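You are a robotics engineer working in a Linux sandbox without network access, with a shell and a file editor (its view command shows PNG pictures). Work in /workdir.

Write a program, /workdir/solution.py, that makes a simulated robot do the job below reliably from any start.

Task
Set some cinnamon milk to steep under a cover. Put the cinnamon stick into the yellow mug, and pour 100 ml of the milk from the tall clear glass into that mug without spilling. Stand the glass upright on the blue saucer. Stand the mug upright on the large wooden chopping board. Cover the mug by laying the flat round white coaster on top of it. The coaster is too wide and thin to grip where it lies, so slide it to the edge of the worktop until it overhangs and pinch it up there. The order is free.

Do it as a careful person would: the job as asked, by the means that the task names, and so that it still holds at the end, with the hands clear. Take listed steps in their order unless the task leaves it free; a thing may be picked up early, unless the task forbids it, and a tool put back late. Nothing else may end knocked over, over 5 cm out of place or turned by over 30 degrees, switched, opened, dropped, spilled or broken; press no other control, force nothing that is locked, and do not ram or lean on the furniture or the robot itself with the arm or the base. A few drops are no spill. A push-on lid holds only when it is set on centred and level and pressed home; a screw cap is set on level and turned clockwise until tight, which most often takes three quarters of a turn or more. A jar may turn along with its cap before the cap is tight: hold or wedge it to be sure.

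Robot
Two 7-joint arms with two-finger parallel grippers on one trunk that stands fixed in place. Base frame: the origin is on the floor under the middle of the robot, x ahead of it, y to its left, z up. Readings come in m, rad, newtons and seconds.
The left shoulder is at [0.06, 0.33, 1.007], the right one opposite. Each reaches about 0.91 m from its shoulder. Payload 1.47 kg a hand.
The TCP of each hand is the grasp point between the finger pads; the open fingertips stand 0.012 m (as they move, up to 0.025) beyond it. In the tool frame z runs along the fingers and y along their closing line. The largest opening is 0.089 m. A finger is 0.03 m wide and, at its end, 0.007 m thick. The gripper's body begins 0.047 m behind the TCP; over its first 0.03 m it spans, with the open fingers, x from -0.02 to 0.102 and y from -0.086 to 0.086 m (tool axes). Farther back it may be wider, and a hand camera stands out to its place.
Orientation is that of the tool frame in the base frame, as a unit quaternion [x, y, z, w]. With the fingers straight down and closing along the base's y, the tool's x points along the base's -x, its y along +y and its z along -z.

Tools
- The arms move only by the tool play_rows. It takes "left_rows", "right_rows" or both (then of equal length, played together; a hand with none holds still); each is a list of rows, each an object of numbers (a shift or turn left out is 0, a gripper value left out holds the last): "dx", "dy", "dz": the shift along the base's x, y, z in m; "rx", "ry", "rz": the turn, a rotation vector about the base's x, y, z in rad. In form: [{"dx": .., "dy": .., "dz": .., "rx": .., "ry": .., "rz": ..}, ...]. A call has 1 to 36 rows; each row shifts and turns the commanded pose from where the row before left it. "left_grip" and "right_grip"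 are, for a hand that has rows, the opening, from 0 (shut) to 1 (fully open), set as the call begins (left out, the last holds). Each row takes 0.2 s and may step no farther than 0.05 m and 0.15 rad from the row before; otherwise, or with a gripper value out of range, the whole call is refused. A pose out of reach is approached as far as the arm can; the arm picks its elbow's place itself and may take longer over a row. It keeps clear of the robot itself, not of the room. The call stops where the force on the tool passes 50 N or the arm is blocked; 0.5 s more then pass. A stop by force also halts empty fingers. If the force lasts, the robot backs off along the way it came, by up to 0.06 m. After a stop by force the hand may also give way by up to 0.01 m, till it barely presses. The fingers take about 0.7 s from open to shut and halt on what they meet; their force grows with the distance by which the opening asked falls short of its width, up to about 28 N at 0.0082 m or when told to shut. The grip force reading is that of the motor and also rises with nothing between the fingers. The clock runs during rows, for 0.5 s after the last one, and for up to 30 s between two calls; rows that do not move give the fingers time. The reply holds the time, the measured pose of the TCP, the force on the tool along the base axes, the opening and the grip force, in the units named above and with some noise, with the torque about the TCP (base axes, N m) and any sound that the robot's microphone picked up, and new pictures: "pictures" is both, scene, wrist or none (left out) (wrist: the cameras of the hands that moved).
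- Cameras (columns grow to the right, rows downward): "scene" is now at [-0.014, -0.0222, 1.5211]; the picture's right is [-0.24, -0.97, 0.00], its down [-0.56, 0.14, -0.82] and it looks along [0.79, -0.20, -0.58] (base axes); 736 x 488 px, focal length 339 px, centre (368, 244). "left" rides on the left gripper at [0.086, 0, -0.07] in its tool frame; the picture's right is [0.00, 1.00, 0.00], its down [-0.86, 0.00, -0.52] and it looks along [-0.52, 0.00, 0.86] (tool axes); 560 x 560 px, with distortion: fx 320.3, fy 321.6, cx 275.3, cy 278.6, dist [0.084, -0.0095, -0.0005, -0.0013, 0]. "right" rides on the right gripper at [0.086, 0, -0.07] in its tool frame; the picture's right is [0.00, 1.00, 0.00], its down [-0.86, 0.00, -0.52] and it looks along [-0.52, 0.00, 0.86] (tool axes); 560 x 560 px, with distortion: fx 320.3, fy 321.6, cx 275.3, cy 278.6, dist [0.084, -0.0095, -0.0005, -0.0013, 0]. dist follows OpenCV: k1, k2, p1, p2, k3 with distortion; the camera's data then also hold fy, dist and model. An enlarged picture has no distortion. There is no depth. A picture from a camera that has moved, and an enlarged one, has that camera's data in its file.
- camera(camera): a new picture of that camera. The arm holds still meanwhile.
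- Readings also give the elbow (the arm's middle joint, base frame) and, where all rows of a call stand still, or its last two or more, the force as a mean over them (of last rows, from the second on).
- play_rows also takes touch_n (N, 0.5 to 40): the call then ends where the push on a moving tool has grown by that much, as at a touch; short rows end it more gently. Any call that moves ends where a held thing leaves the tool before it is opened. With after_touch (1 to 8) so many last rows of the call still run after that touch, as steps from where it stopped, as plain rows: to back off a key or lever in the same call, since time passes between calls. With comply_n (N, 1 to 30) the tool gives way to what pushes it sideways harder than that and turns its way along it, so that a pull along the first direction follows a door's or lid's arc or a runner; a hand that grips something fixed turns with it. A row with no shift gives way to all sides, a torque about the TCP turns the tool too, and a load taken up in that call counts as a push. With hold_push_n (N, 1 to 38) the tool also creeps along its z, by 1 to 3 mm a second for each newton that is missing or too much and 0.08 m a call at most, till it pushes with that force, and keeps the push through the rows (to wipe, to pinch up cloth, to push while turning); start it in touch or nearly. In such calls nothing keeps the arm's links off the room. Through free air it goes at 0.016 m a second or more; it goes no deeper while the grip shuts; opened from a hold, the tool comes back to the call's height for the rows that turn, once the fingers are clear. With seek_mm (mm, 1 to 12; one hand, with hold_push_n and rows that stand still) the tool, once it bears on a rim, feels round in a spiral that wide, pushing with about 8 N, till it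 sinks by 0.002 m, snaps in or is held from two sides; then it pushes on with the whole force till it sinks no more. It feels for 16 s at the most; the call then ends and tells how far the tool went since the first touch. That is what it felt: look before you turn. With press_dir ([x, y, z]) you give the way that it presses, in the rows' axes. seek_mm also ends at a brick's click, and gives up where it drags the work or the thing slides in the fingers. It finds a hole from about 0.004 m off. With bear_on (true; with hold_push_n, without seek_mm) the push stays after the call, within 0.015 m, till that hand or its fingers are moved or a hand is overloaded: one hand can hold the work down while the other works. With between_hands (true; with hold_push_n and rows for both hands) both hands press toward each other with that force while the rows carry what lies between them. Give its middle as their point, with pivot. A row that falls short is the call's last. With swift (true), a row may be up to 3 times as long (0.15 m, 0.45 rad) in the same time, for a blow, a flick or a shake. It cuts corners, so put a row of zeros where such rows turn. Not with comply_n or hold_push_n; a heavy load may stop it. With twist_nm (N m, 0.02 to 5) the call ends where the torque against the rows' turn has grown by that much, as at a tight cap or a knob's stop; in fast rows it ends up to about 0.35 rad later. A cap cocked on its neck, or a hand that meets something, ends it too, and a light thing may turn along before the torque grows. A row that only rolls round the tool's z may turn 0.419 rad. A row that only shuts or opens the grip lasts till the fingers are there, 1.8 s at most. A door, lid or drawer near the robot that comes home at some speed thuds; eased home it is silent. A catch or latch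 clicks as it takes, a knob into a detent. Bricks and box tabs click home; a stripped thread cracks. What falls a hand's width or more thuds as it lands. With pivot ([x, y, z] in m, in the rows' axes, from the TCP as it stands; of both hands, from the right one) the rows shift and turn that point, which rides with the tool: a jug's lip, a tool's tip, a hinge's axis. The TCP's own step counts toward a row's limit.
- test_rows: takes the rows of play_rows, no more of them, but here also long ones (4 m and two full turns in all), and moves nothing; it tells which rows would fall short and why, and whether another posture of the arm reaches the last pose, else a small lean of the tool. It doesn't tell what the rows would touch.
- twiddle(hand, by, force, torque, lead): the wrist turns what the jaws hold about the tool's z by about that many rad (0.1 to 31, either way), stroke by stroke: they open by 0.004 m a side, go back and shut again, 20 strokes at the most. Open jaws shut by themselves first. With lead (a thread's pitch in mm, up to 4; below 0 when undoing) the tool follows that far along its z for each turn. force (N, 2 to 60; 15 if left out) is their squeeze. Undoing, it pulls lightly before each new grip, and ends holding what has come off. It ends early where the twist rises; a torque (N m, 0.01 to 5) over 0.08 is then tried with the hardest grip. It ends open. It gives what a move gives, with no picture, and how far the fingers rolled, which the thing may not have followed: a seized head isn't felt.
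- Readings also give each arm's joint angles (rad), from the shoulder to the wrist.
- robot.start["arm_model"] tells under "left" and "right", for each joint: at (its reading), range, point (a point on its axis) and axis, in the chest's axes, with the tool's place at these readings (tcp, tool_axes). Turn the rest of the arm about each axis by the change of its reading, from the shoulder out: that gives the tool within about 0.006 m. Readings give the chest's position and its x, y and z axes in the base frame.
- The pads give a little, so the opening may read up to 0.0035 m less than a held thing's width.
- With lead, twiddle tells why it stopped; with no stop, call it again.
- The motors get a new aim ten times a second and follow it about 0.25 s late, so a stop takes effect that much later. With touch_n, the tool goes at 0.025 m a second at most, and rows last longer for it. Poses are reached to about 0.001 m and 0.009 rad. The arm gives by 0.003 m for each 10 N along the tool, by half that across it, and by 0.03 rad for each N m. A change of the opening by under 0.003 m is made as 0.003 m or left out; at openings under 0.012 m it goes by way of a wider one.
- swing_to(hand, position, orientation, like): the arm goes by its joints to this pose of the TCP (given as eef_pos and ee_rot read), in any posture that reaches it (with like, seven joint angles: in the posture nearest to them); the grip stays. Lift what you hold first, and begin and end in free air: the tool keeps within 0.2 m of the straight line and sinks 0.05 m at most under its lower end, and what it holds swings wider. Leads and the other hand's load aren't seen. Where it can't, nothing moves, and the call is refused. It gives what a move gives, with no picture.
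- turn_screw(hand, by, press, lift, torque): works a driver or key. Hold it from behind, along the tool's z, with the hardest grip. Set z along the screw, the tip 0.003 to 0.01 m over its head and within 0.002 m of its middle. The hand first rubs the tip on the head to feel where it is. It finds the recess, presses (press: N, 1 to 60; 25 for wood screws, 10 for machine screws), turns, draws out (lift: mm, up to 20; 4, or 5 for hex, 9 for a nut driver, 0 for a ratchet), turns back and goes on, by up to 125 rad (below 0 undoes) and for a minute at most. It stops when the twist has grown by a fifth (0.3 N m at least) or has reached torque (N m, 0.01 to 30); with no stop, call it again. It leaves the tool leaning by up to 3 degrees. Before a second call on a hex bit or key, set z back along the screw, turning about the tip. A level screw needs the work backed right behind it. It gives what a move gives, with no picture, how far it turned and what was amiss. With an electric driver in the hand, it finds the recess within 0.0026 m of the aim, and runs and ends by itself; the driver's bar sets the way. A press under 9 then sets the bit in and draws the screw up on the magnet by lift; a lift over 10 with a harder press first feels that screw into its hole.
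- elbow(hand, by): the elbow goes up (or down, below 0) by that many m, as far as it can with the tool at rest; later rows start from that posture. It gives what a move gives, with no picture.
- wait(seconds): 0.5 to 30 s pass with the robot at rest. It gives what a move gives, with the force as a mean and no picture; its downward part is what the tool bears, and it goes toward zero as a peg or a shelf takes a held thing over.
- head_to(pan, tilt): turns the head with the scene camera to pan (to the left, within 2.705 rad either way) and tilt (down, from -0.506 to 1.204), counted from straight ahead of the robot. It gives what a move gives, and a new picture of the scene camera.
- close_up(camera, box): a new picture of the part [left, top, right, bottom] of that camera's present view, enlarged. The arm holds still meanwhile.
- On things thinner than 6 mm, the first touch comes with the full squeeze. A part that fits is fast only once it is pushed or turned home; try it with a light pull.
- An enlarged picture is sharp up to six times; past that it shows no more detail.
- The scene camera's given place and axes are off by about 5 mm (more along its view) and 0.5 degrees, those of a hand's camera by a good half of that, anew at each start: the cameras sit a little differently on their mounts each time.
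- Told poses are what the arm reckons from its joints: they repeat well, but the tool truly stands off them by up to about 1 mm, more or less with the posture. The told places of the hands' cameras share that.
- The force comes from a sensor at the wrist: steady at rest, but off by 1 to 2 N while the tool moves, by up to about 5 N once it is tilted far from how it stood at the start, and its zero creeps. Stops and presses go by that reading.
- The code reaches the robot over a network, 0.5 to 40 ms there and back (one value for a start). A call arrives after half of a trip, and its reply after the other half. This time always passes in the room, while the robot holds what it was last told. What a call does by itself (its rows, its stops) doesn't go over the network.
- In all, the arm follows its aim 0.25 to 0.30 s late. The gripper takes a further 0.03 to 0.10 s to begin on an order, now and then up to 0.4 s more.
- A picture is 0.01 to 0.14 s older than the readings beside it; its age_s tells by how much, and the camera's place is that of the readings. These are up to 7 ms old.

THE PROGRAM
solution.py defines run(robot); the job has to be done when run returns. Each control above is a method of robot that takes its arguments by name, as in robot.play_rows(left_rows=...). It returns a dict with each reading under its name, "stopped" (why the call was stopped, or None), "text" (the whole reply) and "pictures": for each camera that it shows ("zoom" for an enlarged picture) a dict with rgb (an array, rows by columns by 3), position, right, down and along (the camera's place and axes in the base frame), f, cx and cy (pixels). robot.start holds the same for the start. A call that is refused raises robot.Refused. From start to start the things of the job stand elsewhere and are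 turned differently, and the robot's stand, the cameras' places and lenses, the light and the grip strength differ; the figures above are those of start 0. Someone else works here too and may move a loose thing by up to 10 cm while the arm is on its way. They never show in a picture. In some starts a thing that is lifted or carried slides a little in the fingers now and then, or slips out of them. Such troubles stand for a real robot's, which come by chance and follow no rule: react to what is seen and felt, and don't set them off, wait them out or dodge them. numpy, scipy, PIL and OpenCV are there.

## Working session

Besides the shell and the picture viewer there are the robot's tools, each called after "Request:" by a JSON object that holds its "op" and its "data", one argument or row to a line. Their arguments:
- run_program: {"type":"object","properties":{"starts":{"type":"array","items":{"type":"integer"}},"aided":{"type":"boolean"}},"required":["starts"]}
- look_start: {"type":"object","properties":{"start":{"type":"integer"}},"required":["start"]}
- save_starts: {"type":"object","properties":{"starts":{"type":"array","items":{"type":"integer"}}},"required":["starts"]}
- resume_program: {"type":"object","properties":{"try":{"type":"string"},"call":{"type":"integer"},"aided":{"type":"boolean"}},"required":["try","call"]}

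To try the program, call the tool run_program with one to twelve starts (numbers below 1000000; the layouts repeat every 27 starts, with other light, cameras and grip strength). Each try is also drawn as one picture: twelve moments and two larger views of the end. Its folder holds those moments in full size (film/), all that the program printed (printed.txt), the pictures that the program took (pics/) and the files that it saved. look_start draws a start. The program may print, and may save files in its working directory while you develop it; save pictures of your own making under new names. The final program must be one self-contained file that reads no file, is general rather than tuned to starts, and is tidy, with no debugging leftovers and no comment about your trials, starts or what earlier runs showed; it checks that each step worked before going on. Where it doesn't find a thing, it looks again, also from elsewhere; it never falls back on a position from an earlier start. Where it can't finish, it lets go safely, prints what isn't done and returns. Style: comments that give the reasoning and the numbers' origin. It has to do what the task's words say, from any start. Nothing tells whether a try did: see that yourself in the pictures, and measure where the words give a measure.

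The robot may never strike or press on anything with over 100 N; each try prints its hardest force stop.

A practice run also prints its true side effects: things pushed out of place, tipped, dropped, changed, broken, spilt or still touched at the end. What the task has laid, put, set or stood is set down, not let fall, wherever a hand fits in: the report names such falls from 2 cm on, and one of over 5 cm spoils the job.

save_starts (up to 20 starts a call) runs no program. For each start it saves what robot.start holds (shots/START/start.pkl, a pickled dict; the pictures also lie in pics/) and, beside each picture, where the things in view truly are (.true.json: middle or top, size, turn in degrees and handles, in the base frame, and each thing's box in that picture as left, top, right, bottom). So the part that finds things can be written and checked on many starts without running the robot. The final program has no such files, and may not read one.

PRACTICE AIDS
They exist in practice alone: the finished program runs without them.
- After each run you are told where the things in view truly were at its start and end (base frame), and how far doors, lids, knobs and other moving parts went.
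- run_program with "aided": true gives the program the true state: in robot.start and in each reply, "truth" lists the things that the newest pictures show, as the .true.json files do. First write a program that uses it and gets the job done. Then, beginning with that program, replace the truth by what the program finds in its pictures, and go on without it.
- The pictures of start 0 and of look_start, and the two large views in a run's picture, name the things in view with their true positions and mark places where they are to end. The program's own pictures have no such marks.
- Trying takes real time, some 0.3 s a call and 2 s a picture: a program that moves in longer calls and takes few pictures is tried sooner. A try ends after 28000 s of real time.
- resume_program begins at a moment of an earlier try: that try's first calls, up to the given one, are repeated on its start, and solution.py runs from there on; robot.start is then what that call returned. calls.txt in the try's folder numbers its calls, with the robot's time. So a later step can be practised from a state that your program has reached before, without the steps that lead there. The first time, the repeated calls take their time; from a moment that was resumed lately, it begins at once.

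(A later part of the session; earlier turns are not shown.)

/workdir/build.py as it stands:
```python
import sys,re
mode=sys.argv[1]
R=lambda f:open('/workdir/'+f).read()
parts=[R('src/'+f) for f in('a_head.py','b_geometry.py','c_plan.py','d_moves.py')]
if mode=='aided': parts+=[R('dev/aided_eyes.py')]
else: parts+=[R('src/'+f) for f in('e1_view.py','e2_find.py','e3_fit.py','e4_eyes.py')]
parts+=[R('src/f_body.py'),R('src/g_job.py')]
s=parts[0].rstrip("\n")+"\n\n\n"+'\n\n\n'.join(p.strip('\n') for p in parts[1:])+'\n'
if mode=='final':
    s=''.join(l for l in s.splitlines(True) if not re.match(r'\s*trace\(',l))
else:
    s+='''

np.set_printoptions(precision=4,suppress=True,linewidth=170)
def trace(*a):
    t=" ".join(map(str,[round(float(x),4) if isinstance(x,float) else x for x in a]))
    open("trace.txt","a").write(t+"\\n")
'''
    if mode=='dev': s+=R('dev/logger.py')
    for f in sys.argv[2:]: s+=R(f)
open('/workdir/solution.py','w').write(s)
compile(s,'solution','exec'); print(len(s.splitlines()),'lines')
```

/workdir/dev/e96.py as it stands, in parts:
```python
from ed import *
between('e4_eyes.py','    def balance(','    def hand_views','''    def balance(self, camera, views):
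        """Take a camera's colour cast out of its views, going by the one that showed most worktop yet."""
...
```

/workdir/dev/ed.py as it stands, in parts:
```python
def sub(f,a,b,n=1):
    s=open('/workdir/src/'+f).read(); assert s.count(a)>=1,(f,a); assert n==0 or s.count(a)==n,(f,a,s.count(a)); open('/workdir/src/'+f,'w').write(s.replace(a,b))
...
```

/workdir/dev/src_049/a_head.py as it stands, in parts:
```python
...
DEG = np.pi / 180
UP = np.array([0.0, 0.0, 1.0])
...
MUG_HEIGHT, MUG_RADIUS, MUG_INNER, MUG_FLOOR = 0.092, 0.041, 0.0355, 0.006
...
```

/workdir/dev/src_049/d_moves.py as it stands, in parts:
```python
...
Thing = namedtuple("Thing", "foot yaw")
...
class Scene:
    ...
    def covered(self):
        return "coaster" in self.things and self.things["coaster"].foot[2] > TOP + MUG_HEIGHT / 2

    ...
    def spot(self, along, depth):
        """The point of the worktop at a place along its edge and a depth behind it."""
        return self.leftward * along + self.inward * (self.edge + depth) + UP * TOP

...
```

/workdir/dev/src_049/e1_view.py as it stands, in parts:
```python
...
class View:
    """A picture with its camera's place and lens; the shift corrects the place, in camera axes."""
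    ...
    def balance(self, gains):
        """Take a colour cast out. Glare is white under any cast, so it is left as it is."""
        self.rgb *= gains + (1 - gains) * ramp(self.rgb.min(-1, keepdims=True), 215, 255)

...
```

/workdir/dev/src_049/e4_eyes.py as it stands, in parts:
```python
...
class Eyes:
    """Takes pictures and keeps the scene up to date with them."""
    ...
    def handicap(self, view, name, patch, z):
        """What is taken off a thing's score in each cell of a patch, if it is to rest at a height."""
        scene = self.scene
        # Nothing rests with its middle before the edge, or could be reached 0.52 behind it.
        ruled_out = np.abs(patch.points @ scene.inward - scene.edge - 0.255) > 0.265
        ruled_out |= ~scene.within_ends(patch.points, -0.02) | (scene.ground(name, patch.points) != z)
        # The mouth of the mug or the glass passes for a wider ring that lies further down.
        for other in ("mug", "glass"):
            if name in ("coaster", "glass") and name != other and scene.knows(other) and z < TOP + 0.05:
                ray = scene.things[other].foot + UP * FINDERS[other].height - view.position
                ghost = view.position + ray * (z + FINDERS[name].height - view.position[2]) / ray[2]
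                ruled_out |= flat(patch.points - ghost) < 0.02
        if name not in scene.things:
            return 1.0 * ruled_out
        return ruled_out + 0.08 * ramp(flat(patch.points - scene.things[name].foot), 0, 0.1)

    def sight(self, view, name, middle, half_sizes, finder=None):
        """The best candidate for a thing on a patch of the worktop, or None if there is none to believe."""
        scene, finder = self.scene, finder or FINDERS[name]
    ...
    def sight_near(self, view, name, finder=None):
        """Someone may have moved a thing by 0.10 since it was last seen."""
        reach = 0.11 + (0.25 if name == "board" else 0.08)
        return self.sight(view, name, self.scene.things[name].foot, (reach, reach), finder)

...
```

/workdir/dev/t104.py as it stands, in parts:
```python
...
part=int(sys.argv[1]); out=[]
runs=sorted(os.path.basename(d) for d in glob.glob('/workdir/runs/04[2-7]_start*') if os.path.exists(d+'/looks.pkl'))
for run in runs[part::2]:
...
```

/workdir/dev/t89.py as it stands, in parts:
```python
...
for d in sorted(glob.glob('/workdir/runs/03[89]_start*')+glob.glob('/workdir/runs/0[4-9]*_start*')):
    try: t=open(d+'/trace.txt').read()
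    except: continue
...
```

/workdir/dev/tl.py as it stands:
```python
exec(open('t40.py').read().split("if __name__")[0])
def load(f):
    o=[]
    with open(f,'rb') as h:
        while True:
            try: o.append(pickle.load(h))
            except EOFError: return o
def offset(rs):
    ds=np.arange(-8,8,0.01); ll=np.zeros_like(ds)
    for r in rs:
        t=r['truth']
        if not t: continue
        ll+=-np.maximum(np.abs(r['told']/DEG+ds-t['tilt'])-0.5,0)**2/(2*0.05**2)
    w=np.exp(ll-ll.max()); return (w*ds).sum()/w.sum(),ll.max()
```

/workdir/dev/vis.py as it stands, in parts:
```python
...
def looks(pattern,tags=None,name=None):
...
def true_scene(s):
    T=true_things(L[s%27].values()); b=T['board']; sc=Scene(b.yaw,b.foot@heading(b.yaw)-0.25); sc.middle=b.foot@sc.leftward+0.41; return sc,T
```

View /workdir/v/a.png

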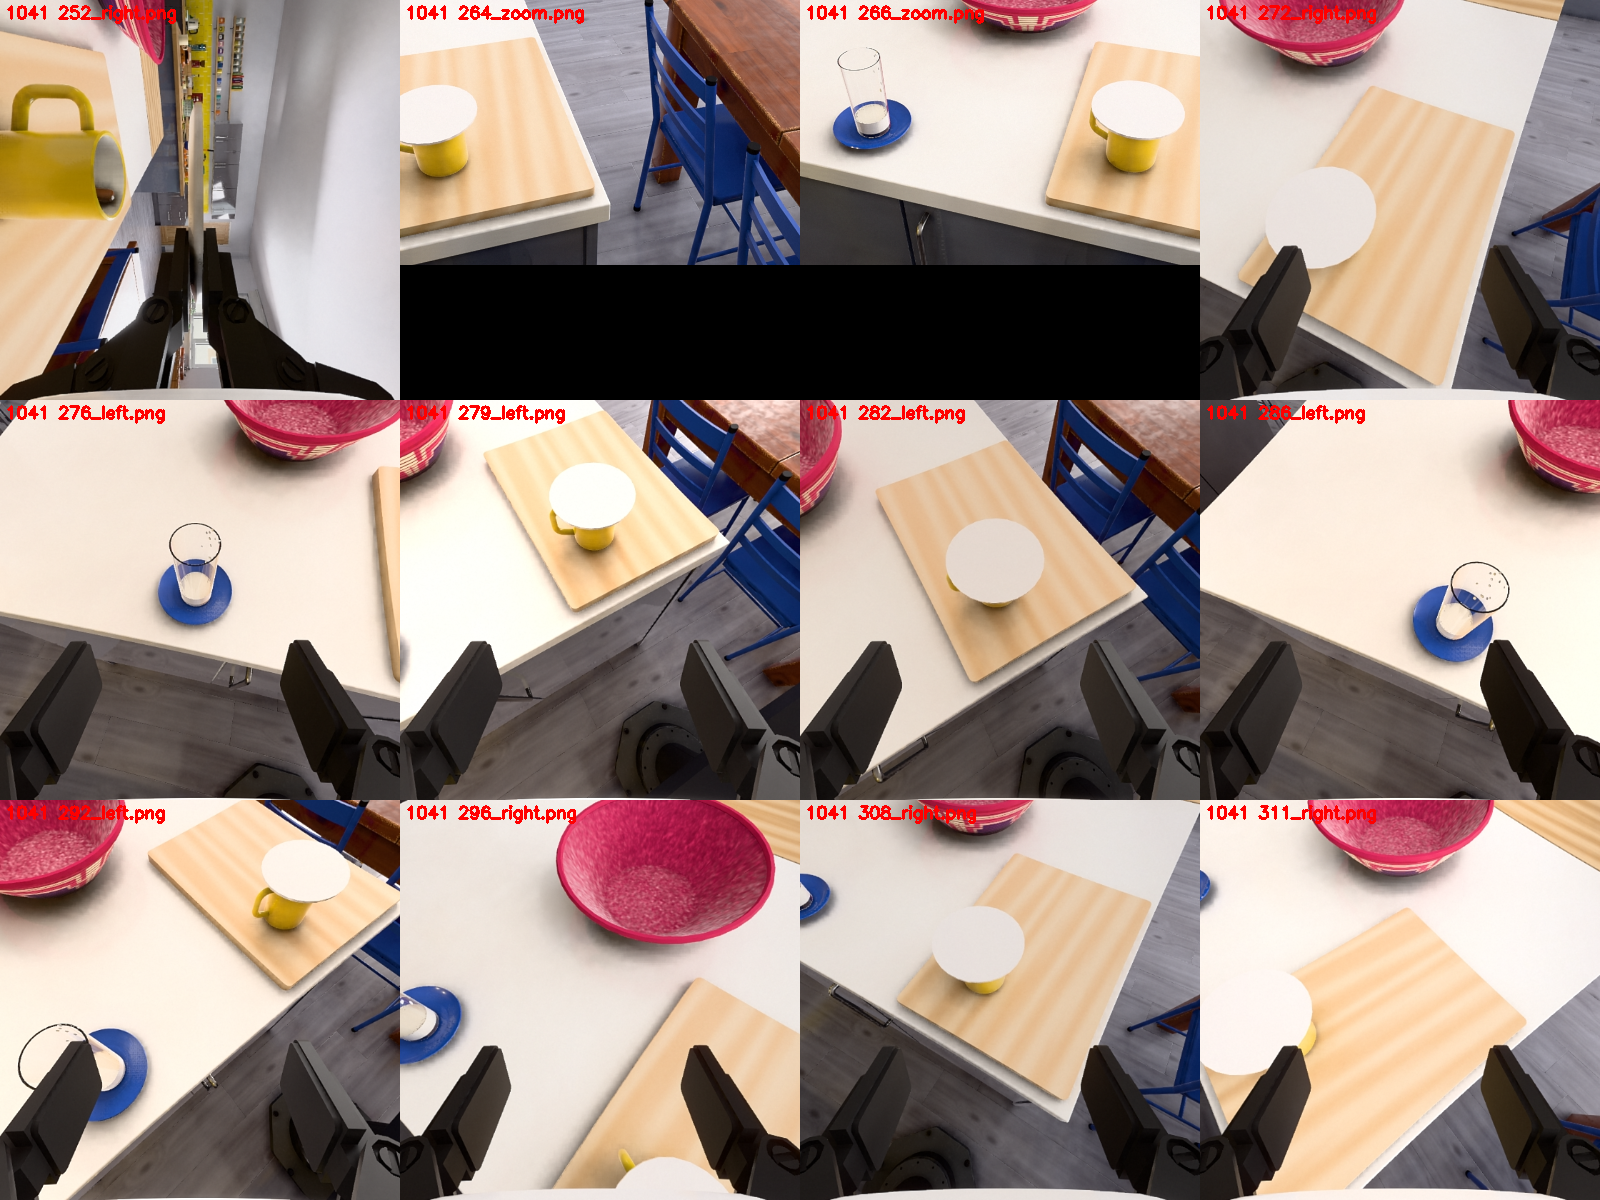

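```bash
cd /workdir; python build.py dev
```

```text
2486 lines
```

Request:
{"op": "run_program", "data": {
  "starts": [1041,1037],
  "aided": true
}}

```text
start 1041: the program ran to its end; ended at 493 s after 231 calls; force stops 0; side effects: none; picture: runs/052_start1041/film.png
truly, at the start (base frame, m): cinnamon stick middle [0.737, 0.481, 0.915], turned -139.0 degrees; yellow mug middle [0.724, 0.273, 0.956], turned 73.0 degrees; tall glass middle [0.66, 0.592, 0.98], turned -92.0 degrees; saucer middle [0.576, 0.442, 0.919], turned 69.0 degrees; large chopping board top [0.715, -0.035, 0.928], turned 0.0 degrees; coaster middle [0.53, 0.237, 0.913], turned -79.0 degrees
truly, at the end (base frame, m): yellow mug middle [0.632, 0.033, 0.974], turned 39.0 degrees; tall glass middle [0.576, 0.442, 0.986], turned 173.0 degrees; saucer middle [0.576, 0.442, 0.919], turned 69.0 degrees; coaster middle [0.616, 0.023, 1.024], turned -93.0 degrees
truly, parts that move: island top drawer slides from 0 (shut) to 430 (open) mm: 0 at the start, 0 to 0 on the way, 0 at the end; island cupboard door turns from 0 (shut) to 105 (open) degrees: 0 at the start, 0 to 0 on the way, 0 at the end
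Done: 102 ml of milk steep under the coaster.

start 1037: the program ran to its end; ended at 441 s after 216 calls; force stops 0; side effects: none; picture: runs/052_start1037/film.png
truly, at the start (base frame, m): cinnamon stick middle [0.586, 0.539, 0.915], turned -116.0 degrees; yellow mug middle [0.779, 0.2, 0.956], turned 0.0 degrees; tall glass middle [0.686, 0.559, 0.98], turned 54.0 degrees; saucer middle [0.531, 0.359, 0.919], turned -2.0 degrees; large chopping board top [0.715, -0.085, 0.928], turned 0.0 degrees; coaster middle [0.631, 0.193, 0.913], turned 82.0 degrees
truly, at the end (base frame, m): yellow mug middle [0.632, -0.041, 0.974], turned -17.0 degrees; tall glass middle [0.531, 0.36, 0.986], turned 38.0 degrees; saucer middle [0.531, 0.359, 0.919], turned -2.0 degrees; coaster middle [0.615, -0.035, 1.024], turned 72.0 degrees
truly, parts that move: island top drawer slides from 0 (shut) to 430 (open) mm: 0 at the start, 0 to 0 on the way, 0 at the end; island cupboard door turns from 0 (shut) to 105 (open) degrees: 0 at the start, 0 to 0 on the way, 0 at the end
Trouble: the glass has slid in the fingers.
Done: 99 ml of milk steep under the coaster.
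```

```bash
cd /workdir/dev; export OMP_NUM_THREADS=1; cat > t109.py <<'E'
exec(open('vis.py').read()); import json
d='/workdir/runs/051_start1041/pics/'
def pic(n):
    f=glob.glob(d+n+'*.png')[0]; p=json.load(open(f[:-3]+'json')); p['rgb']=cv2.imread(f)[...,::-1]; return p
sc,T=true_scene(1041); mug=np.array([0.614,0.017,0.928])
sc.things={'board':T['board'],'saucer':T['saucer'],'mug':Thing(mug,73*DEG),'glass':Thing(T['saucer'].foot+UP*0.005,0),'coaster':Thing(mug+UP*MUG_HEIGHT,0)}; sc.spiced=True
e=Eyes.__new__(Eyes); e.scene=sc; e.doubts={n:0.004 for n in sc.things}; e.gains={c:(0,np.ones(3)) for c in('left','right','scene')}
def trace(*a): print(*[np.round(x,3) if not isinstance(x,str) else x for x in a])
e.balance('scene',[View(pic(n)) for n in('157','159','161','163','158','160','162','164')]); print(e.gains)
tiles=[sc.spot(a,0.22) for a in(-0.6,-0.2,0.2,0.6)]
for name in('mug','coaster'):
    for t,n in zip(tiles,('262','264','266','268')):
        v=View(pic(n)); e.balance('scene',[v]); print(n,end=' '); e.sight(v,name,t,(0.3,0.3))
for n in('272','279','282','292','296','308','311'):
    v=View(pic(n)); v.error=(0.001,0.006); cam='left' if glob.glob(d+n+'_left.png') else 'right'; e.balance(cam,[v])
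    for name in('mug','coaster'): print(n,end=' '); e.sight_near(v,name)
E
python t109.py
```

```text
{'left': (0, array([1., 1., 1.])), 'right': (0, array([1., 1., 1.])), 'scene': (737, array([1.    , 0.9969, 0.9798]))}
262   sight mug -1.08 0.034 [ 0.386 -0.899  0.   ] 0.91
264   sight mug 0.385 0.02 [0.512 0.074 0.   ] 0.928
266   sight mug -0.0 0.021 [0.572 0.034 0.   ] 0.928
268   sight mug -0.08 0.02 [0.456 0.301 0.   ] 0.91
262   sight coaster -0.811 0.026 [ 0.709 -0.316  0.   ] 0.91
264   sight coaster 0.833 0.023 [0.61  0.021 0.   ] 1.02
266   sight coaster 0.928 0.023 [0.608 0.018 0.   ] 1.02
268   sight coaster 0.168 0.021 [0.529 0.308 0.   ] 0.91
272   sight mug -0.0 0.003 [0.614 0.017 0.   ] 0.928
272   sight coaster 0.539 0.003 [0.607 0.018 0.   ] 1.02
279   sight mug -0.0 0.005 [0.614 0.017 0.   ] 0.928
279   sight coaster 0.811 0.005 [0.616 0.018 0.   ] 1.02
282   sight mug -0.0 0.004 [0.614 0.017 0.   ] 0.928
282   sight coaster 0.817 0.004 [0.614 0.019 0.   ] 1.02
292   sight mug 0.0 0.007 [0.614 0.017 0.   ] 0.928
292   sight coaster 0.765 0.007 [0.616 0.015 0.   ] 1.02
296   sight mug 0.016 0.003 [0.595 0.077 0.   ] 0.928
296   sight coaster 0.075 0.003 [0.749 0.202 0.   ] 0.91
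308   sight mug -0.0 0.004 [0.614 0.017 0.   ] 0.928
308   sight coaster 0.618 0.004 [0.606 0.017 0.   ] 1.02
311   sight mug -0.0 0.004 [0.614 0.017 0.   ] 0.928
311   sight coaster 0.541 0.004 [0.61  0.016 0.   ] 1.02
```

```bash
cd /workdir/dev; export OMP_NUM_THREADS=1; cat > e110.py <<'E'
from ed import *
sub('e4_eyes.py','''        if name not in scene.things:
            return 1.0 * ruled_out
''','''        if name not in scene.things:
            return 1.0 * ruled_out
        # A covered mug shows no rim, but its yellow beside the white coaster scores up to 0.5 as one.
        if name == "mug" and scene.covered():
            ruled_out = ruled_out + 0.25
''')
E
PYTHONPATH=. python e110.py; python t89.py; cat > t111.py <<'E'
# scores of the mug finder while the mug is covered, in logged looks
exec(open('tl.py').read()); cv2.setNumThreads(1)
part=int(sys.argv[1]); out=[]
runs=sorted(os.path.basename(d) for d in glob.glob('/workdir/runs/04[2-8]_start*') if os.path.exists(d+'/looks.pkl'))
for run in runs[part::2]:
    t=open('/workdir/runs/'+run+'/trace.txt').read(); t=t[t.rindex('\nlaid'):]
    out+=[(float(s),run) for s in re.findall(r'sight mug (\S+)',t)]
print(sorted(out)[-8:],len(out))
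E
python t111.py 0; python t111.py 1
```

```text
first 108 1.7 4.51 [-10.   -9.5  -8.1  -7.2  -6.1  -5.5  -4.8  -4.7  -4.   -3.8  -3.8  -3.8  -3.7  -3.4  -3.4  -3.1  -2.7  -2.6  -2.3  -2.3  -2.1  -2.   -1.8  -1.4  -1.2  -1.2  -1.2  -1.1
  -1.1  -1.   -0.8  -0.8  -0.3  -0.1  -0.1  -0.   -0.    0.2   0.3   0.3   0.4   0.4   0.6   0.7   0.7   0.8   0.9   0.9   1.1   1.2   1.2   1.3   1.4   1.6   1.6   1.8
   1.9   2.1   2.2   2.2   2.4   2.4   2.5   2.6   2.7   2.9   2.9   2.9   3.1   3.4   3.6   3.6   3.7   3.9   3.9   3.9   4.    4.    4.1   4.1   4.7   4.8   4.9   5.
   5.3   5.4   5.4   5.7   5.7   5.9   6.1   6.2   6.2   6.6   6.7   6.7   6.8   6.9   7.1   7.1   7.3   7.5   7.6   8.7   9.8  11.3  12.1  18.1]
   slid [-43.6 -29.8 -27.6 -21.9 -20.6 -11.8  -9.2  -8.5  -0.8   6.6   7.1  10.2]
topup big 15 -0.94 4.59 [-9.2 -6.9 -6.7 -6.7 -4.1 -2.  -1.5  0.3  1.3  2.3  3.1  3.2  3.8  4.   5. ]
   slid []
topup small 19 0.58 3.16 [-4.  -3.2 -3.1 -2.4 -2.3 -2.2 -1.8 -1.3 -0.8 -0.1  0.5  2.2  3.   3.1  3.2  4.5  5.1  5.2  5.6]
   slid [-6.3]
38.0 11 1.9 3.9
39.0 12 4.5 3.5
40.0 10 -0.6 4.7
42.0 11 3.2 5.9
43.0 10 2.1 4.9
44.0 9 2.5 3.6
45.0 11 -0.5 2.9
46.0 12 0.9 3.7
47.0 10 0.3 4.8
48.0 10 2.7 3.5
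52.0 2 0.0 3.8
[1.623, 0.013, 8.234] 4.241667426340025
[0.129, 0.029, 5.111] 3.8560637830165607
[(0.3202, '044_start194'), (0.3244, '043_start182'), (0.3295, '047_start201'), (0.3327, '046_start214'), (0.3347, '045_start196'), (0.3421, '045_start202'), (0.3432, '044_start188'), (0.3512, '042_start165')] 248
[(0.3047, '042_start172'), (0.3077, '044_start187'), (0.3078, '048_start233'), (0.3173, '045_start203'), (0.3302, '046_start219'), (0.3313, '045_start197'), (0.3658, '042_start166'), (0.3658, '046_start213')] 245
```

```bash
cd /workdir; ls; ls dev | head -100; wc -l src/*.py
```

```text
build.py
dev
pics
runs
shots
solution.py
src
start0
v
__pycache__
aided_eyes.py
e.py
e105.py
e106.py
e107.py
e110.py
e50.py
e51.py
e52.py
e53.py
e54.py
e61.py
e62.py
e63.py
e64.py
e90.py
e91.py
e92.py
e93.py
e94.py
e95.py
e96.py
ed.py
exp_spill.py
exp_weigh.py
gains.pkl
held.pkl
inhand.pkl
kin0.py
lay.py
layouts.pkl
logger.py
m2.py
meas.py
mont.py
plansim.py
plantest.py
plantest2.py
ps0a.txt
ps0b.txt
ps1a.txt
ps1b.txt
q.py
shifts.pkl
solution_021.py
solution_034.py
solution_038.py
solution_041_final.py
solution_049_final.py
solution_aided_017.py
src_021
src_038
src_041
src_046
src_047
src_049
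src_pre_tidy
summ.sh
t1.py
t10.py
t100.py
t101.py
t102.py
t103.py
t104.py
t108.py
t109.py
t11.py
t111.py
t12.py
t13.py
t14.py
t15.pkl
t15.py
t16.py
t17.py
t18.py
t19.py
t2.py
t20.py
t21.py
t22.py
t23.py
t24.py
t25.py
t26.py
t27.py
t3.py
t30.py
t31.py
t32.py
t33.py
t34.py
t35.py
t36.py
t37.py
t38.py
t39.py
t4.py
    50 src/a_head.py
   114 src/b_geometry.py
   232 src/c_plan.py
   535 src/d_moves.py
   121 src/e1_view.py
   253 src/e2_find.py
   179 src/e3_fit.py
   278 src/e4_eyes.py
   104 src/f_body.py
   588 src/g_job.py
  2454 total
```

```bash
cd /workdir; cat src/g_job.py
```

```text
# ---------------------------------------------------------------------------------------------
# The job
# ---------------------------------------------------------------------------------------------

# What a hand holds, with the choices that have been made for it.
Held = namedtuple("Held", "name hand choice")

UNDONE = {"mug": "the mug is not on the board", "milk": "the milk is not poured",
          "glass": "the glass is not on the saucer", "stick": "the stick is not in the mug",
          "coaster": "the mug is not covered"}


class Job:
    def __init__(self, robot):
        self.body = Body(robot)
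        self.eyes = Eyes(self.body)
        self.scene = self.eyes.scene
        self.moves = Moves(self.scene, self.body.arms)
        self.busy = set(HANDS)      # the arms that are not parked
        self.held = None
        self.tried = []             # the orientations in which the present step has been begun
        self.stick_let_go = False   # whether the stick has been let go inside the mug

    # ----- getting about -----

    def planner(self, hand, leeway=0.0, **further):
        arms, other = self.body.arms, HANDS[1 - HANDS.index(hand)]
        resting = robot_obstacles(arms, hand, parked(arms[other], other, self.scene))
        return Planner(hand, arms[hand], {**self.scene.obstacles(), **resting, **further}, leeway)

    def plans(self, stages, breadth, hands=HANDS):
        """Plans for a whole step, by either arm from any posture, best first."""
        return sorted((plan for hand in hands for plan in
                       self.planner(hand).search(stages, self.body.joints(hand), {}, True, breadth)),
                      key=lambda plan: plan.cost)

    def onward(self, hand, stages, choice):
        """The legs and choices of the next stage, such that the later ones can follow from it."""
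        # A fresh look may put a thing a few millimetres nearer to the hand than it was planned for.
        joints = self.body.joints(hand)
        for breadth, leeway in ((20, 0.0), (120, 0.0), (120, 0.005)):
            plans = self.planner(hand, leeway).search(stages, joints, choice, False, breadth)
            if plans:
                return plans[0].stages[0]
        raise Trouble(f"the {hand} arm has no clear way on from where it is")

    def way_to(self, hand, joints):
        """Postures through which an arm can swing clear to the given one, or None."""
        start, plain = self.body.joints(hand), self.planner(hand)
        # Things may be moved unseen, so a way higher than the tallest of them comes first.
        high = self.planner(hand, unseen=self.scene.slab(0.0, 2.0, TOP + GLASS_HEIGHT))
        ends_high = high.clearance(np.array([start, joints]), OPEN).min() > 0
        return ends_high and high.swing_way(start, joints) or plain.swing_way(start, joints)

    def park(self, hands=HANDS):
        for hand in hands:
            if hand in self.busy:
                way = self.way_to(hand, parked(self.body.arms[hand], hand, self.scene))
                if not way:
                    raise Trouble(f"the {hand} arm has no clear way back")
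                for posture in way:
                    self.body.swing(hand, posture)
                self.busy.discard(hand)

    def begin(self, stages, hands=HANDS):
        """Swing the best-placed arm to where a step begins, with the other one parked."""
        for breadth in (30, 150):
            for plan in self.plans(stages, breadth, hands):
                way = self.way_to(plan.hand, plan.first)
                if way:
                    self.park([hand for hand in HANDS if hand != plan.hand])
                    self.busy.add(plan.hand)
                    self.body.grip(plan.hand, plan.stages[0][0][0].width)
                    for posture in way:
                        self.body.swing(plan.hand, posture)
                    trace("begin", plan.hand, plan.cost, plan.first, len(way))
                    return plan.hand
        raise NoWay("neither arm has a clear way")

    # ----- looking about -----

    def look_out(self, point, wanted=(), hands=HANDS):
        """Look down at a point with a hand's camera. Returns the names of the things that show."""
        try:
            return self.eyes.look_round(self.begin([partial(self.moves.look_out, point)], hands), wanted)
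        except NoWay:
            return set()

    def survey(self):
        """Find everything afresh: with the head, then from close above, then along the whole worktop."""
        scene = self.scene
        self.park()
        glimpsed = self.eyes.survey()
        wanted = set(FINDERS) - ({"stick"} if scene.spiced else set())
        # Over the open worktop each hand's camera also gets a clear sight of its own fingers.
        for hand in HANDS:
            for depth in (0.28, 0.36):
                if not self.eyes.calibrated(hand):
                    wanted -= self.look_out(scene.spot(scene.middle, depth), wanted, [hand])
        for name in FINDERS:
            if name in wanted and name in scene.things:
                wanted -= self.look_out(scene.things[name].foot, wanted)
        for aside in (0.15, -0.15, 0.42, -0.42):
            for depth in (0.12, 0.32):
                if wanted:
                    wanted -= self.look_out(scene.spot(scene.middle + aside, depth), wanted)
        scene.missing = wanted - glimpsed - ({"mug"} if scene.covered() else set())
        # A stick that was let go in the mug and lies nowhere else is hidden by the mug's wall.
        if "stick" in scene.missing and self.stick_let_go:
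            scene.spice()

    def find(self, hand, name):
        """Look at a thing that has to be there. Returns by how much its place has changed."""
        change = self.eyes.look_at(hand, name)
        if change is None:
            raise Trouble(f"the {name} is not where it was")
        return change

    def moved(self, hand, name):
        """Whether what the held thing is brought to has moved; the hand may well hide it."""
        return (self.eyes.look_at(hand, name, (self.held.name, self.held.choice["grip"])) or 0.0) > 0.02

    # ----- taking hold -----

    def reach(self, name, stages):
        """Do a step's first stage, which ends just before a thing, and see that it is still there."""
        stages = [partial(self.moves.afresh, list(self.tried), stages[0])] + stages[1:]
        hand = self.begin(stages)
        self.tried.append(self.body.pose(hand)[1])
        self.eyes.look_round(hand)
        for _ in range(3):
            legs, choice = self.onward(hand, stages, {})
            self.body.move(hand, legs)
            if self.find(hand, name) < 0.02:
                return hand, choice
        raise Trouble(f"the {name} does not stay where it is seen")

    def close_on(self, hand, name, choice):
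        # The full squeeze comes 0.0082 under a thing's width. Asking for no less than that keeps
        # the jaws from shoving the thing about, should it slip from between them.
        found = self.body.grip(hand, WIDTHS[name] - 0.011)
        trace("grip", name, found, self.body.readings[hand + "_finger_force"])
        if abs(found - WIDTHS[name] + 0.001) > 0.0045:
            raise Trouble(f"the jaws shut to {found:.3f} m, which is not the {name}")
        self.held = Held(name, hand, choice)
        self.body.trail = [self.body.shifted(hand, 0)]

    def still_held(self):
        name, hand, _ = self.held
        if abs(self.body.width(hand) - WIDTHS[name] + 0.001) > 0.0045:
            self.held = None
            raise Trouble(f"the {name} has slipped out of the fingers")

    def let_go(self, hand, opening):
        self.body.grip(hand, opening)
        self.held = None

    # ----- the mug and the glass -----

    def regard(self, hand, name, choice):
        """See how the held vessel sits in the fingers now."""
        self.still_held()
        seen = self.eyes.seat(hand, name, choice["grip"])
        grip, (place, frame) = seen or choice["grip"], self.body.pose(hand)
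        choice = {**choice, "grip": grip, "seen": bool(seen), "foot": place + frame @ grip.foot,
                  "azimuth": bearing(frame @ grip.frame[:, 0])}
        self.held = Held(name, hand, choice)
        return choice

    def secure(self, hand, name, choice, limits=(0.016, 7 * DEG)):
        """As regard, but a vessel that has slid or turned far is not taken any further."""
        choice = self.regard(hand, name, choice)
        if not choice["seen"] or any(slip(choice["first grip"], choice["grip"]) > limits):
            raise Trouble(f"the {name} has slid in the fingers")
        return choice

    def unshifted(self, hand, name, choice):
        """For pouring, any slide is too much: the glass may also have turned by more than can be seen."""
        return self.secure(hand, name, choice, (0.003, 1 * DEG))

    def gauge(self, hand):
        """Measure the milk in the glass before the hand, from higher up if need be."""
        for _ in range(3):
            if self.eyes.gauge(hand):
                return True
            self.body.move(hand, [self.body.shifted(hand, UP * 0.02)])
        return False

    def pick_vessel(self, name, later):
        take = partial(self.moves.take_vessel, name)
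        hand, choice = self.reach(name, [partial(self.moves.reach_vessel, name), take] + later)
        if name == "glass" and not self.gauge(hand) and self.scene.milk is None:
            raise Trouble("the milk's surface does not show")
        (before, around), choice = self.onward(hand, [take] + later, choice)
        self.body.move(hand, [before])
        if self.body.feel(hand, [around], 6.0):
            raise Trouble(f"the fingers met something on their way round the {name}")
        self.body.move(hand, [around])
        self.close_on(hand, name, choice)
        upright, choice = choice["grip"].frame, self.regard(hand, name, choice)
        choice["first grip"] = choice["grip"]._replace(frame=upright)
        self.body.move(hand, [self.body.shifted(hand, UP * 0.02)], CAREFUL)
        return hand, self.secure(hand, name, choice)

    def up_to_saucer(self, hand, legs, grip):
        """The legs as far as to where a carried vessel comes next to the saucer, or None if it does not."""
        saucer, last = self.scene.things.get("saucer"), self.body.shifted(hand, 0)

        def gap(leg):
            return flat(leg.place + leg.frame @ grip.foot - saucer.foot) - SAUCER_RADIUS - MUG_RADIUS

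        if saucer and gap(last) > 0.025:
            for done, (start, end) in enumerate(zip([last] + legs, legs)):
                shift, spin = end.place - start.place, turn_between(start.frame, end.frame)
                for share in np.linspace(0, 1, 100):
                    part = end._replace(place=start.place + share * shift,
                                        frame=turn(share * spin) @ start.frame)
                    if gap(part) < 0.01:
                        return legs[:done] + [part]
        return None

    def convey(self, hand, name, stages, choice, check):
        """Carry a vessel through a stage, all but its last leg, and check it on the way.

        A vessel that slips lands and drags, which changes the force by about its weight, 3 N. One
        that only slides lower would push the light saucer along unfelt, so it is checked before that.
        """
        for _ in range(7):
            legs, planned = self.onward(hand, stages, choice)
            partway = self.up_to_saucer(hand, legs[:-1], choice["grip"])
            jolted = self.body.feel(hand, partway or legs[:-1], 2.8)
            trace("convey", name, jolted, self.body.readings["time_s"], self.body.readings[hand + "_force"], self.body.readings[hand + "_finger_force"])
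            if not jolted and not partway:
                return check(hand, name, planned), planned["foot"]
            self.body.call("wait", seconds=1.0)
            choice = check(hand, name, choice)
        raise Trouble(f"the {name} keeps meeting something")

    def stand(self, hand, name, spot, choice):
        """Lower the held vessel onto a spot and leave it there."""
        axes = turn(UP * choice["azimuth"])
        over, under = (carrying(choice["grip"], spot + UP * rise, axes, 0) for rise in (0.012, -0.012))
        self.body.feel(hand, [over], 2.8)
        if not self.body.feel(hand, [under], 2.5, 0.0015):
            raise Trouble(f"the {name} met nothing to stand on")
        # The ground is met within 0.003 of the reckoned height; the saucer's rim is 0.013 over its well.
        if self.body.pose(hand)[0][2] > over.place[2] - 0.005:
            self.body.move(hand, [self.body.shifted(hand, UP * 0.01)], CAREFUL)
            raise Trouble(f"the {name} met something on its way down")
        trace("stood", name, self.body.pose(hand)[0] - under.place - UP * 0.012, self.body.readings[hand + "_force"])
        self.leave(hand, name, spot, choice)

    def leave(self, hand, name, spot, choice):
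        """Let go of a standing vessel, withdraw, and see that it stays."""
        self.eyes.expect(name, Thing(spot, choice["azimuth"] + choice["handle"]))
        self.let_go(hand, OPEN)
        legs, _ = self.onward(hand, [partial(self.moves.leave_vessel, name)],
                              {**choice, "leg": self.body.shifted(hand, 0)})
        self.body.move(hand, legs[:1], CAREFUL)
        self.body.move(hand, [self.body.shifted(hand, UP * 0.04)])
        self.find(hand, name)
        if name == "glass":
            self.gauge(hand)
        self.body.move(hand, legs[1:])

    def put_stages(self, name, spots):
        return [partial(self.moves.put_vessel, name, spots), partial(self.moves.leave_vessel, name)]

    def deliver(self, hand, name, spots, base, choice):
        """Take the held vessel to the best of the spots on a base, which may have been moved meanwhile."""
        for _ in range(3):
            choice, aim = self.convey(hand, name, self.put_stages(name, spots()), choice, self.secure)
            if not self.moved(hand, base):
                spot = min((spot for spot, _ in spots()), key=lambda spot: flat(spot - aim))
                return self.stand(hand, name, spot, choice)
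        raise Trouble(f"the {base} does not stay where it is seen")

    def mug_to_board(self):
        hand, choice = self.pick_vessel("mug", self.put_stages("mug", self.moves.board_spots()))
        self.deliver(hand, "mug", self.moves.board_spots, "board", choice)

    def glass_to_saucer(self):
        hand, choice = self.pick_vessel("glass", self.put_stages("glass", self.moves.saucer_spots()))
        self.deliver(hand, "glass", self.moves.saucer_spots, "saucer", choice)

    # ----- pouring -----

    def tilt(self, hand, choice):
        return np.arccos(min(1.0, (self.body.pose(hand)[1] @ choice["grip"].frame)[2, 2]))

    def tip(self, hand, choice, end, knee=MOST_TILT):
        """Turn the glass about its lip: 12 degrees a second, but 3.5 beyond a knee, where milk runs."""
        start = self.tilt(hand, choice)
< truncated lines 294-301 >
... with its lip."""
        scene = self.scene
        # What is short can be added, but what is over cannot be taken back: aim 3 percent low.
        keep = max(scene.milk - 0.97 * scene.owed(), 0.0)
        knee, end = tilt_that_keeps(scene.milk) - 9 * DEG, tilt_that_keeps(keep)
        try:
            # A last look before any milk runs.
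            self.tip(hand, choice, knee, knee)
            self.unshifted(hand, "glass", choice)
            if self.moved(hand, "mug"):
                raise Trouble("the mug is no longer under the glass's lip")
            # A degree is 6 ml and the arm misses by up to half a degree; a short last move makes that up.
            self.tip(hand, choice, end - 1.5 * DEG, knee)
            trace("tilt", (end - 1.5 * DEG) / DEG, self.tilt(hand, choice) / DEG)
            self.tip(hand, choice, end, knee)
            self.body.call("wait", seconds=4.0)
            trace("tilt", end / DEG, self.tilt(hand, choice) / DEG, "keep", keep, "slant", choice["slant"] / DEG)
            scene.milk = keep - UNSEEN
            self.tip(hand, choice, knee, knee)
            self.regard(hand, "glass", choice)
        finally:
            # A glass that has slid is righted as it sits now, or its foot would come down on the board.
            if self.held:
                self.tip(hand, {**choice, "grip": self.held.choice["grip"]}, 0.0, knee)

    def pour_milk(self):
        """Pour and stand the glass on the saucer. Its gauging there tells whether more has to follow."""
        later = [self.moves.bring_glass, self.moves.tip_glass]
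        later += self.put_stages("glass", self.moves.saucer_spots())
        hand, choice = self.pick_vessel("glass", later)
        if not self.scene.poured():
            for _ in range(3):
                choice, _ = self.convey(hand, "glass", later, choice, self.unshifted)
                if not self.moved(hand, "mug"):
                    break
            else:
                raise Trouble("the mug does not stay where it is seen")
            self.pour(hand, choice)
            choice = self.secure(hand, "glass", self.held.choice)
        self.deliver(hand, "glass", self.moves.saucer_spots, "saucer", choice)

    # ----- the stick -----

    def stick_to_mug(self):
        stages = [self.moves.reach_stick, self.moves.take_stick, self.moves.bring_stick,
                  self.moves.put_stick]
        hand, choice = self.reach("stick", stages)
        (over, down, lifted, raised), choice = self.onward(hand, stages[1:], choice)
        self.body.move(hand, [over, down._replace(place=down.place + UP * 0.008)])
        if not self.body.feel(hand, [down._replace(place=down.place - UP * 0.006)], 3.0, 0.0012):
            raise Trouble("the fingertips did not meet the worktop beside the stick")
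        trace("stick touch", self.body.pose(hand)[0] - down.place, self.body.readings[hand + "_force"])
        self.body.move(hand, [self.body.shifted(hand, UP * 0.0015)])
        self.close_on(hand, "stick", choice)
        self.body.move(hand, [lifted, raised])
        for _ in range(3):
            self.still_held()
            legs, choice = self.onward(hand, stages[2:], choice)
            self.body.move(hand, legs)
            self.still_held()
            if not self.moved(hand, "mug"):
                break
        else:
            raise Trouble("the mug does not stay where it is seen")
        (over, inside, out, high), choice = self.onward(hand, stages[3:], choice)
        self.body.move(hand, [over])
        touched = self.body.feel(hand, [inside], 2.5)
        trace("stick in", touched, self.body.pose(hand)[0] - inside.place, self.body.readings[hand + "_force"])
        if touched and self.body.pose(hand)[0][2] > inside.place[2] + 0.025:
            raise Trouble("the stick met something on its way into the mug")
        self.let_go(hand, STICK_WIDTH + 0.007)
        self.stick_let_go = True
        del self.scene.things["stick"]
        self.body.move(hand, [out], CAREFUL)
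        self.eyes.look_round(hand)
        self.body.move(hand, [high])
        if not self.scene.spiced:
            self.look_out(self.scene.things["mug"].foot)
        if not self.scene.spiced:
            raise Trouble("the stick does not show in the mug")

    # ----- the coaster -----

    def cover_stages(self):
        return [self.moves.reach_overhang, self.moves.pinch_coaster, self.moves.bring_coaster,
                self.moves.lay_coaster]

    def overhang_places(self):
        """Places along the edge from which the coaster can be pinched and laid on, with their costs."""
        scene, coaster, places = self.scene, self.scene.things["coaster"], []
        for aside in (0.0, 0.04, -0.04, 0.09, -0.09, 0.15, -0.15):
            along = coaster.foot @ scene.leftward + aside
            scene.things["coaster"] = Thing(scene.spot(along, OVERHANG_DEPTH), 0.0)
            plans = self.plans(self.cover_stages(), 12)
            if plans:
                places.append((along, plans[0].cost + 4 * abs(aside)))
        scene.things["coaster"] = coaster
        return places

    def overhangs(self):
        """Whether the lower finger has 0.008 of room between the worktop and where it is to pinch."""
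        scene = self.scene
        return scene.covered() or scene.depth(scene.things["coaster"].foot) < PINCH_RADIUS - 0.008

    def slide_coaster(self):
        stages = [self.moves.reach_coaster, partial(self.moves.slide_coaster, self.overhang_places())]
        hand, choice = self.reach("coaster", stages)
        (over, down, drawn, off, high), choice = self.onward(hand, stages[1:], choice)
        self.body.move(hand, [over])
        self.body.feel(hand, [down._replace(place=down.place - UP * 0.008)], 3.0, 0.0012)
        # Whatever is met more than half the coaster's thickness lower down is the worktop.
        if self.body.pose(hand)[0][2] < down.place[2] - COASTER_HEIGHT / 2:
            raise Trouble("the fingertips did not meet the coaster")
        trace("press", self.body.pose(hand)[0] - down.place, self.body.readings[hand + "_force"])
        # The rubber tips grip the coaster better than it grips the worktop, at any push.
        slide = self.body.shifted(hand, at_height(drawn.place - down.place, 0.0))
        stopped = self.body.play(hand, self.body.steps_through(hand, [slide], (0.01, 0.1), True),
                                 hold_push_n=6.0, press_dir=[0, 0, -1])
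        trace("drawn", stopped, self.body.pose(hand)[0] - drawn.place, self.body.readings[hand + "_force"])
        if stopped:
            raise Trouble(f"the coaster could not be drawn to the edge: {stopped}")
        self.eyes.expect("coaster", Thing(choice["foot"], 0.0))
        self.body.move(hand, [self.body.shifted(hand, off.place - drawn.place), high])
        self.look_out(choice["foot"] + self.scene.inward * 0.03)

    def cover_mug(self):
        stages = self.cover_stages()
        hand, choice = self.reach("coaster", stages)
        if not self.overhangs():
            raise Trouble("the coaster no longer overhangs")
        (before, around, lifted), choice = self.onward(hand, stages[1:], choice)
        self.body.move(hand, [before])
        if self.body.feel(hand, [around], 3.0, 0.004):
            raise Trouble("the fingers met something on their way round the coaster")
        self.body.move(hand, [around])
        self.close_on(hand, "coaster", choice)
        self.body.move(hand, [lifted], CAREFUL)
        for _ in range(3):
            self.still_held()
            place, frame = self.body.pose(hand)
            choice = {**choice, "foot": place + frame @ choice["grip"].foot}
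            legs, choice = self.onward(hand, stages[2:], choice)
            self.body.move(hand, legs, CAREFUL)
            self.still_held()
            if not self.moved(hand, "mug"):
                break
        else:
            raise Trouble("the mug does not stay where it is seen")
        (over, laid, back, high), choice = self.onward(hand, stages[3:], choice)
        self.body.move(hand, [over], CAREFUL)
        touched = self.body.feel(hand, [laid._replace(place=laid.place - UP * 0.004)], 2.0, 0.0012)
        trace("laid", touched, self.body.pose(hand)[0] - laid.place, self.body.readings[hand + "_force"])
        if not touched:
            raise Trouble("the coaster did not meet the mug's rim")
        self.let_go(hand, 0.025)
        self.eyes.expect("coaster", Thing(self.scene.things["mug"].foot + UP * MUG_HEIGHT, 0.0))
        self.body.move(hand, [back], CAREFUL)
        self.body.move(hand, [high])

    # ----- the whole -----

    def put_down(self, passed_over):
        """Stand a held vessel on one of the nearest free spots; take the stick or the coaster back."""
        self.still_held()
        name, hand, choice = self.held
        if name in SIDE_GRIPS:
            choice = self.regard(hand, name, choice)
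            spots = self.scene.free_spots(name, choice["foot"])
            # One that has slid right down to a free spot is not lifted again by so poor a hold.
            if choice["seen"] and spots and np.linalg.norm(spots[0][0] - choice["foot"]) < 0.004:
                self.leave(hand, name, spots[0][0], choice)
            else:
                stages = self.put_stages(name, spots[passed_over:])
                choice, spot = self.convey(hand, name, stages, choice, self.regard)
                self.stand(hand, name, spot, choice)
        else:
            origin, *trail = self.body.trail
            self.body.move(hand, trail[::-1] + [origin._replace(place=origin.place + UP * 0.015)], CAREFUL)
            self.body.feel(hand, [origin], 2.5, 0.0015)
            self.let_go(hand, PINCH_OPENING)

    def clear_hands(self):
        """Put down what is held, then take the hands back and up, out of whatever they may be round."""
        for attempt in range(4):
            try:
                if self.held and attempt:
                    self.body.move(self.held.hand, [self.body.shifted(self.held.hand, UP * 0.03)], CAREFUL)
                if self.held:
                    self.put_down(attempt)
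            except Exception as trouble:
                print(f"Trouble: {trouble}.")
                trace("TROUBLE", repr(trouble), __import__("traceback").format_exc() if not isinstance(trouble, Trouble) else "")
        if self.held:
            self.body.feel(self.held.hand, [self.body.shifted(self.held.hand, -UP * 0.3)], 3.0, 0.003)
            self.let_go(self.held.hand, OPEN)
        for hand in self.busy:
            place, frame = self.body.pose(hand)
            if place[2] < HIGH - 0.02:
                wide = self.body.width(hand) > 0.05
                self.body.grip(hand, OPEN if wide else max(self.body.width(hand), 0.025))
                # Level fingers may lie under something; steep ones have nothing over them.
                if wide or frame[2, 2] > -0.2:
                    back = place + UP * 0.01 - at_height(frame[:, 2], 0) * STAND_OFF
                else:
                    back = place + UP * 0.05
                legs = [Leg(back, frame, OPEN), self.moves.overhead(hand, back, frame, OPEN)]
                self.body.move(hand, legs, CAREFUL)

    def lacks(self):
        """The parts of the job that do not hold, as far as is known."""
        scene, things = self.scene, self.scene.things

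        def on(upper, lower, reach):
            return scene.knows(upper, lower) and flat(things[upper].foot - things[lower].foot) < reach

        placed = scene.knows("mug", "board") and scene.on_board(things["mug"].foot, MUG_RADIUS + 0.03)
        # The saucer's well and the coaster's brim leave the glass and the mug 0.015 and 0.025 of play.
        holds = {"mug": placed, "milk": scene.poured(), "glass": on("glass", "saucer", 0.014),
                 "stick": scene.spiced, "coaster": on("coaster", "mug", 0.015)}
        return {part for part in holds if not holds[part]}

    def next_steps(self):
        """The steps that may come next, best first; a later one may clear the way for an earlier."""
        scene, lacks = self.scene, self.lacks()
        is_open = scene.knows("mug") and not scene.covered()
        overhangs, filled = scene.knows("coaster") and self.overhangs(), lacks - {"glass"} == {"coaster"}
        can_place = is_open and scene.knows("board")
        # As a last resort, a mug that was pushed aside on the board goes back to where it is handiest.
        astray = can_place and all(flat(spot - scene.things["mug"].foot) > 0.02
                                   for spot, _ in self.moves.board_spots())
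        steps = ((self.mug_to_board, "mug" in lacks and can_place),
                 (self.stick_to_mug, "stick" in lacks and is_open and scene.knows("stick")),
                 (self.pour_milk, "milk" in lacks and is_open and scene.knows("glass", "saucer")),
                 (self.glass_to_saucer, "glass" in lacks and scene.knows("glass", "saucer")),
                 (self.cover_mug, filled and overhangs),
                 (self.slide_coaster, is_open and scene.knows("coaster") and (filled or not overhangs)),
                 (self.mug_to_board, "mug" not in lacks and astray))
        return [step for step, due in steps if due]

    def advance(self):
        """Do the first step for which there is a way. Returns whether there was one."""
        for step in self.next_steps():
            try:
                trace("STEP", step.__name__, self.body.readings["time_s"])
                step()
                self.tried.clear()
                return True
            except NoWay:
                trace("NOWAY")
                continue
        return False

    def work(self):
        """One round: look at everything, then go on from step to step. Returns whether any was done."""
        self.clear_hands()
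        self.survey()
        steps = 0
        while steps < 8 and self.advance():
            steps += 1
        return steps > 0

    def do(self):
        """Work in rounds until a fresh look leaves nothing to do; a trouble only ends its round."""
        for _ in range(16):
            try:
                if not self.work():
                    break
            except Exception as trouble:    # also a fit that breaks down on an odd picture
                print(f"Trouble: {trouble}.")
                trace("TROUBLE", repr(trouble), self.body.readings["time_s"], __import__("traceback").format_exc() if not isinstance(trouble, Trouble) else "")
        try:
            self.clear_hands()
            self.park()
        except Exception as trouble:
            print(f"Trouble: {trouble}.")
        if self.lacks():
            print("Not done: " + "; ".join(UNDONE[part] for part in UNDONE if part in self.lacks()) + ".")
        else:
            print(f"Done: {DOSE - self.scene.owed():.0f} ml of milk steep under the coaster.")


def run(robot):
    try:
        job = Job(robot)
    except Trouble as trouble:
        print(f"Nothing is done: {trouble}.")
    else:
        job.do()
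```

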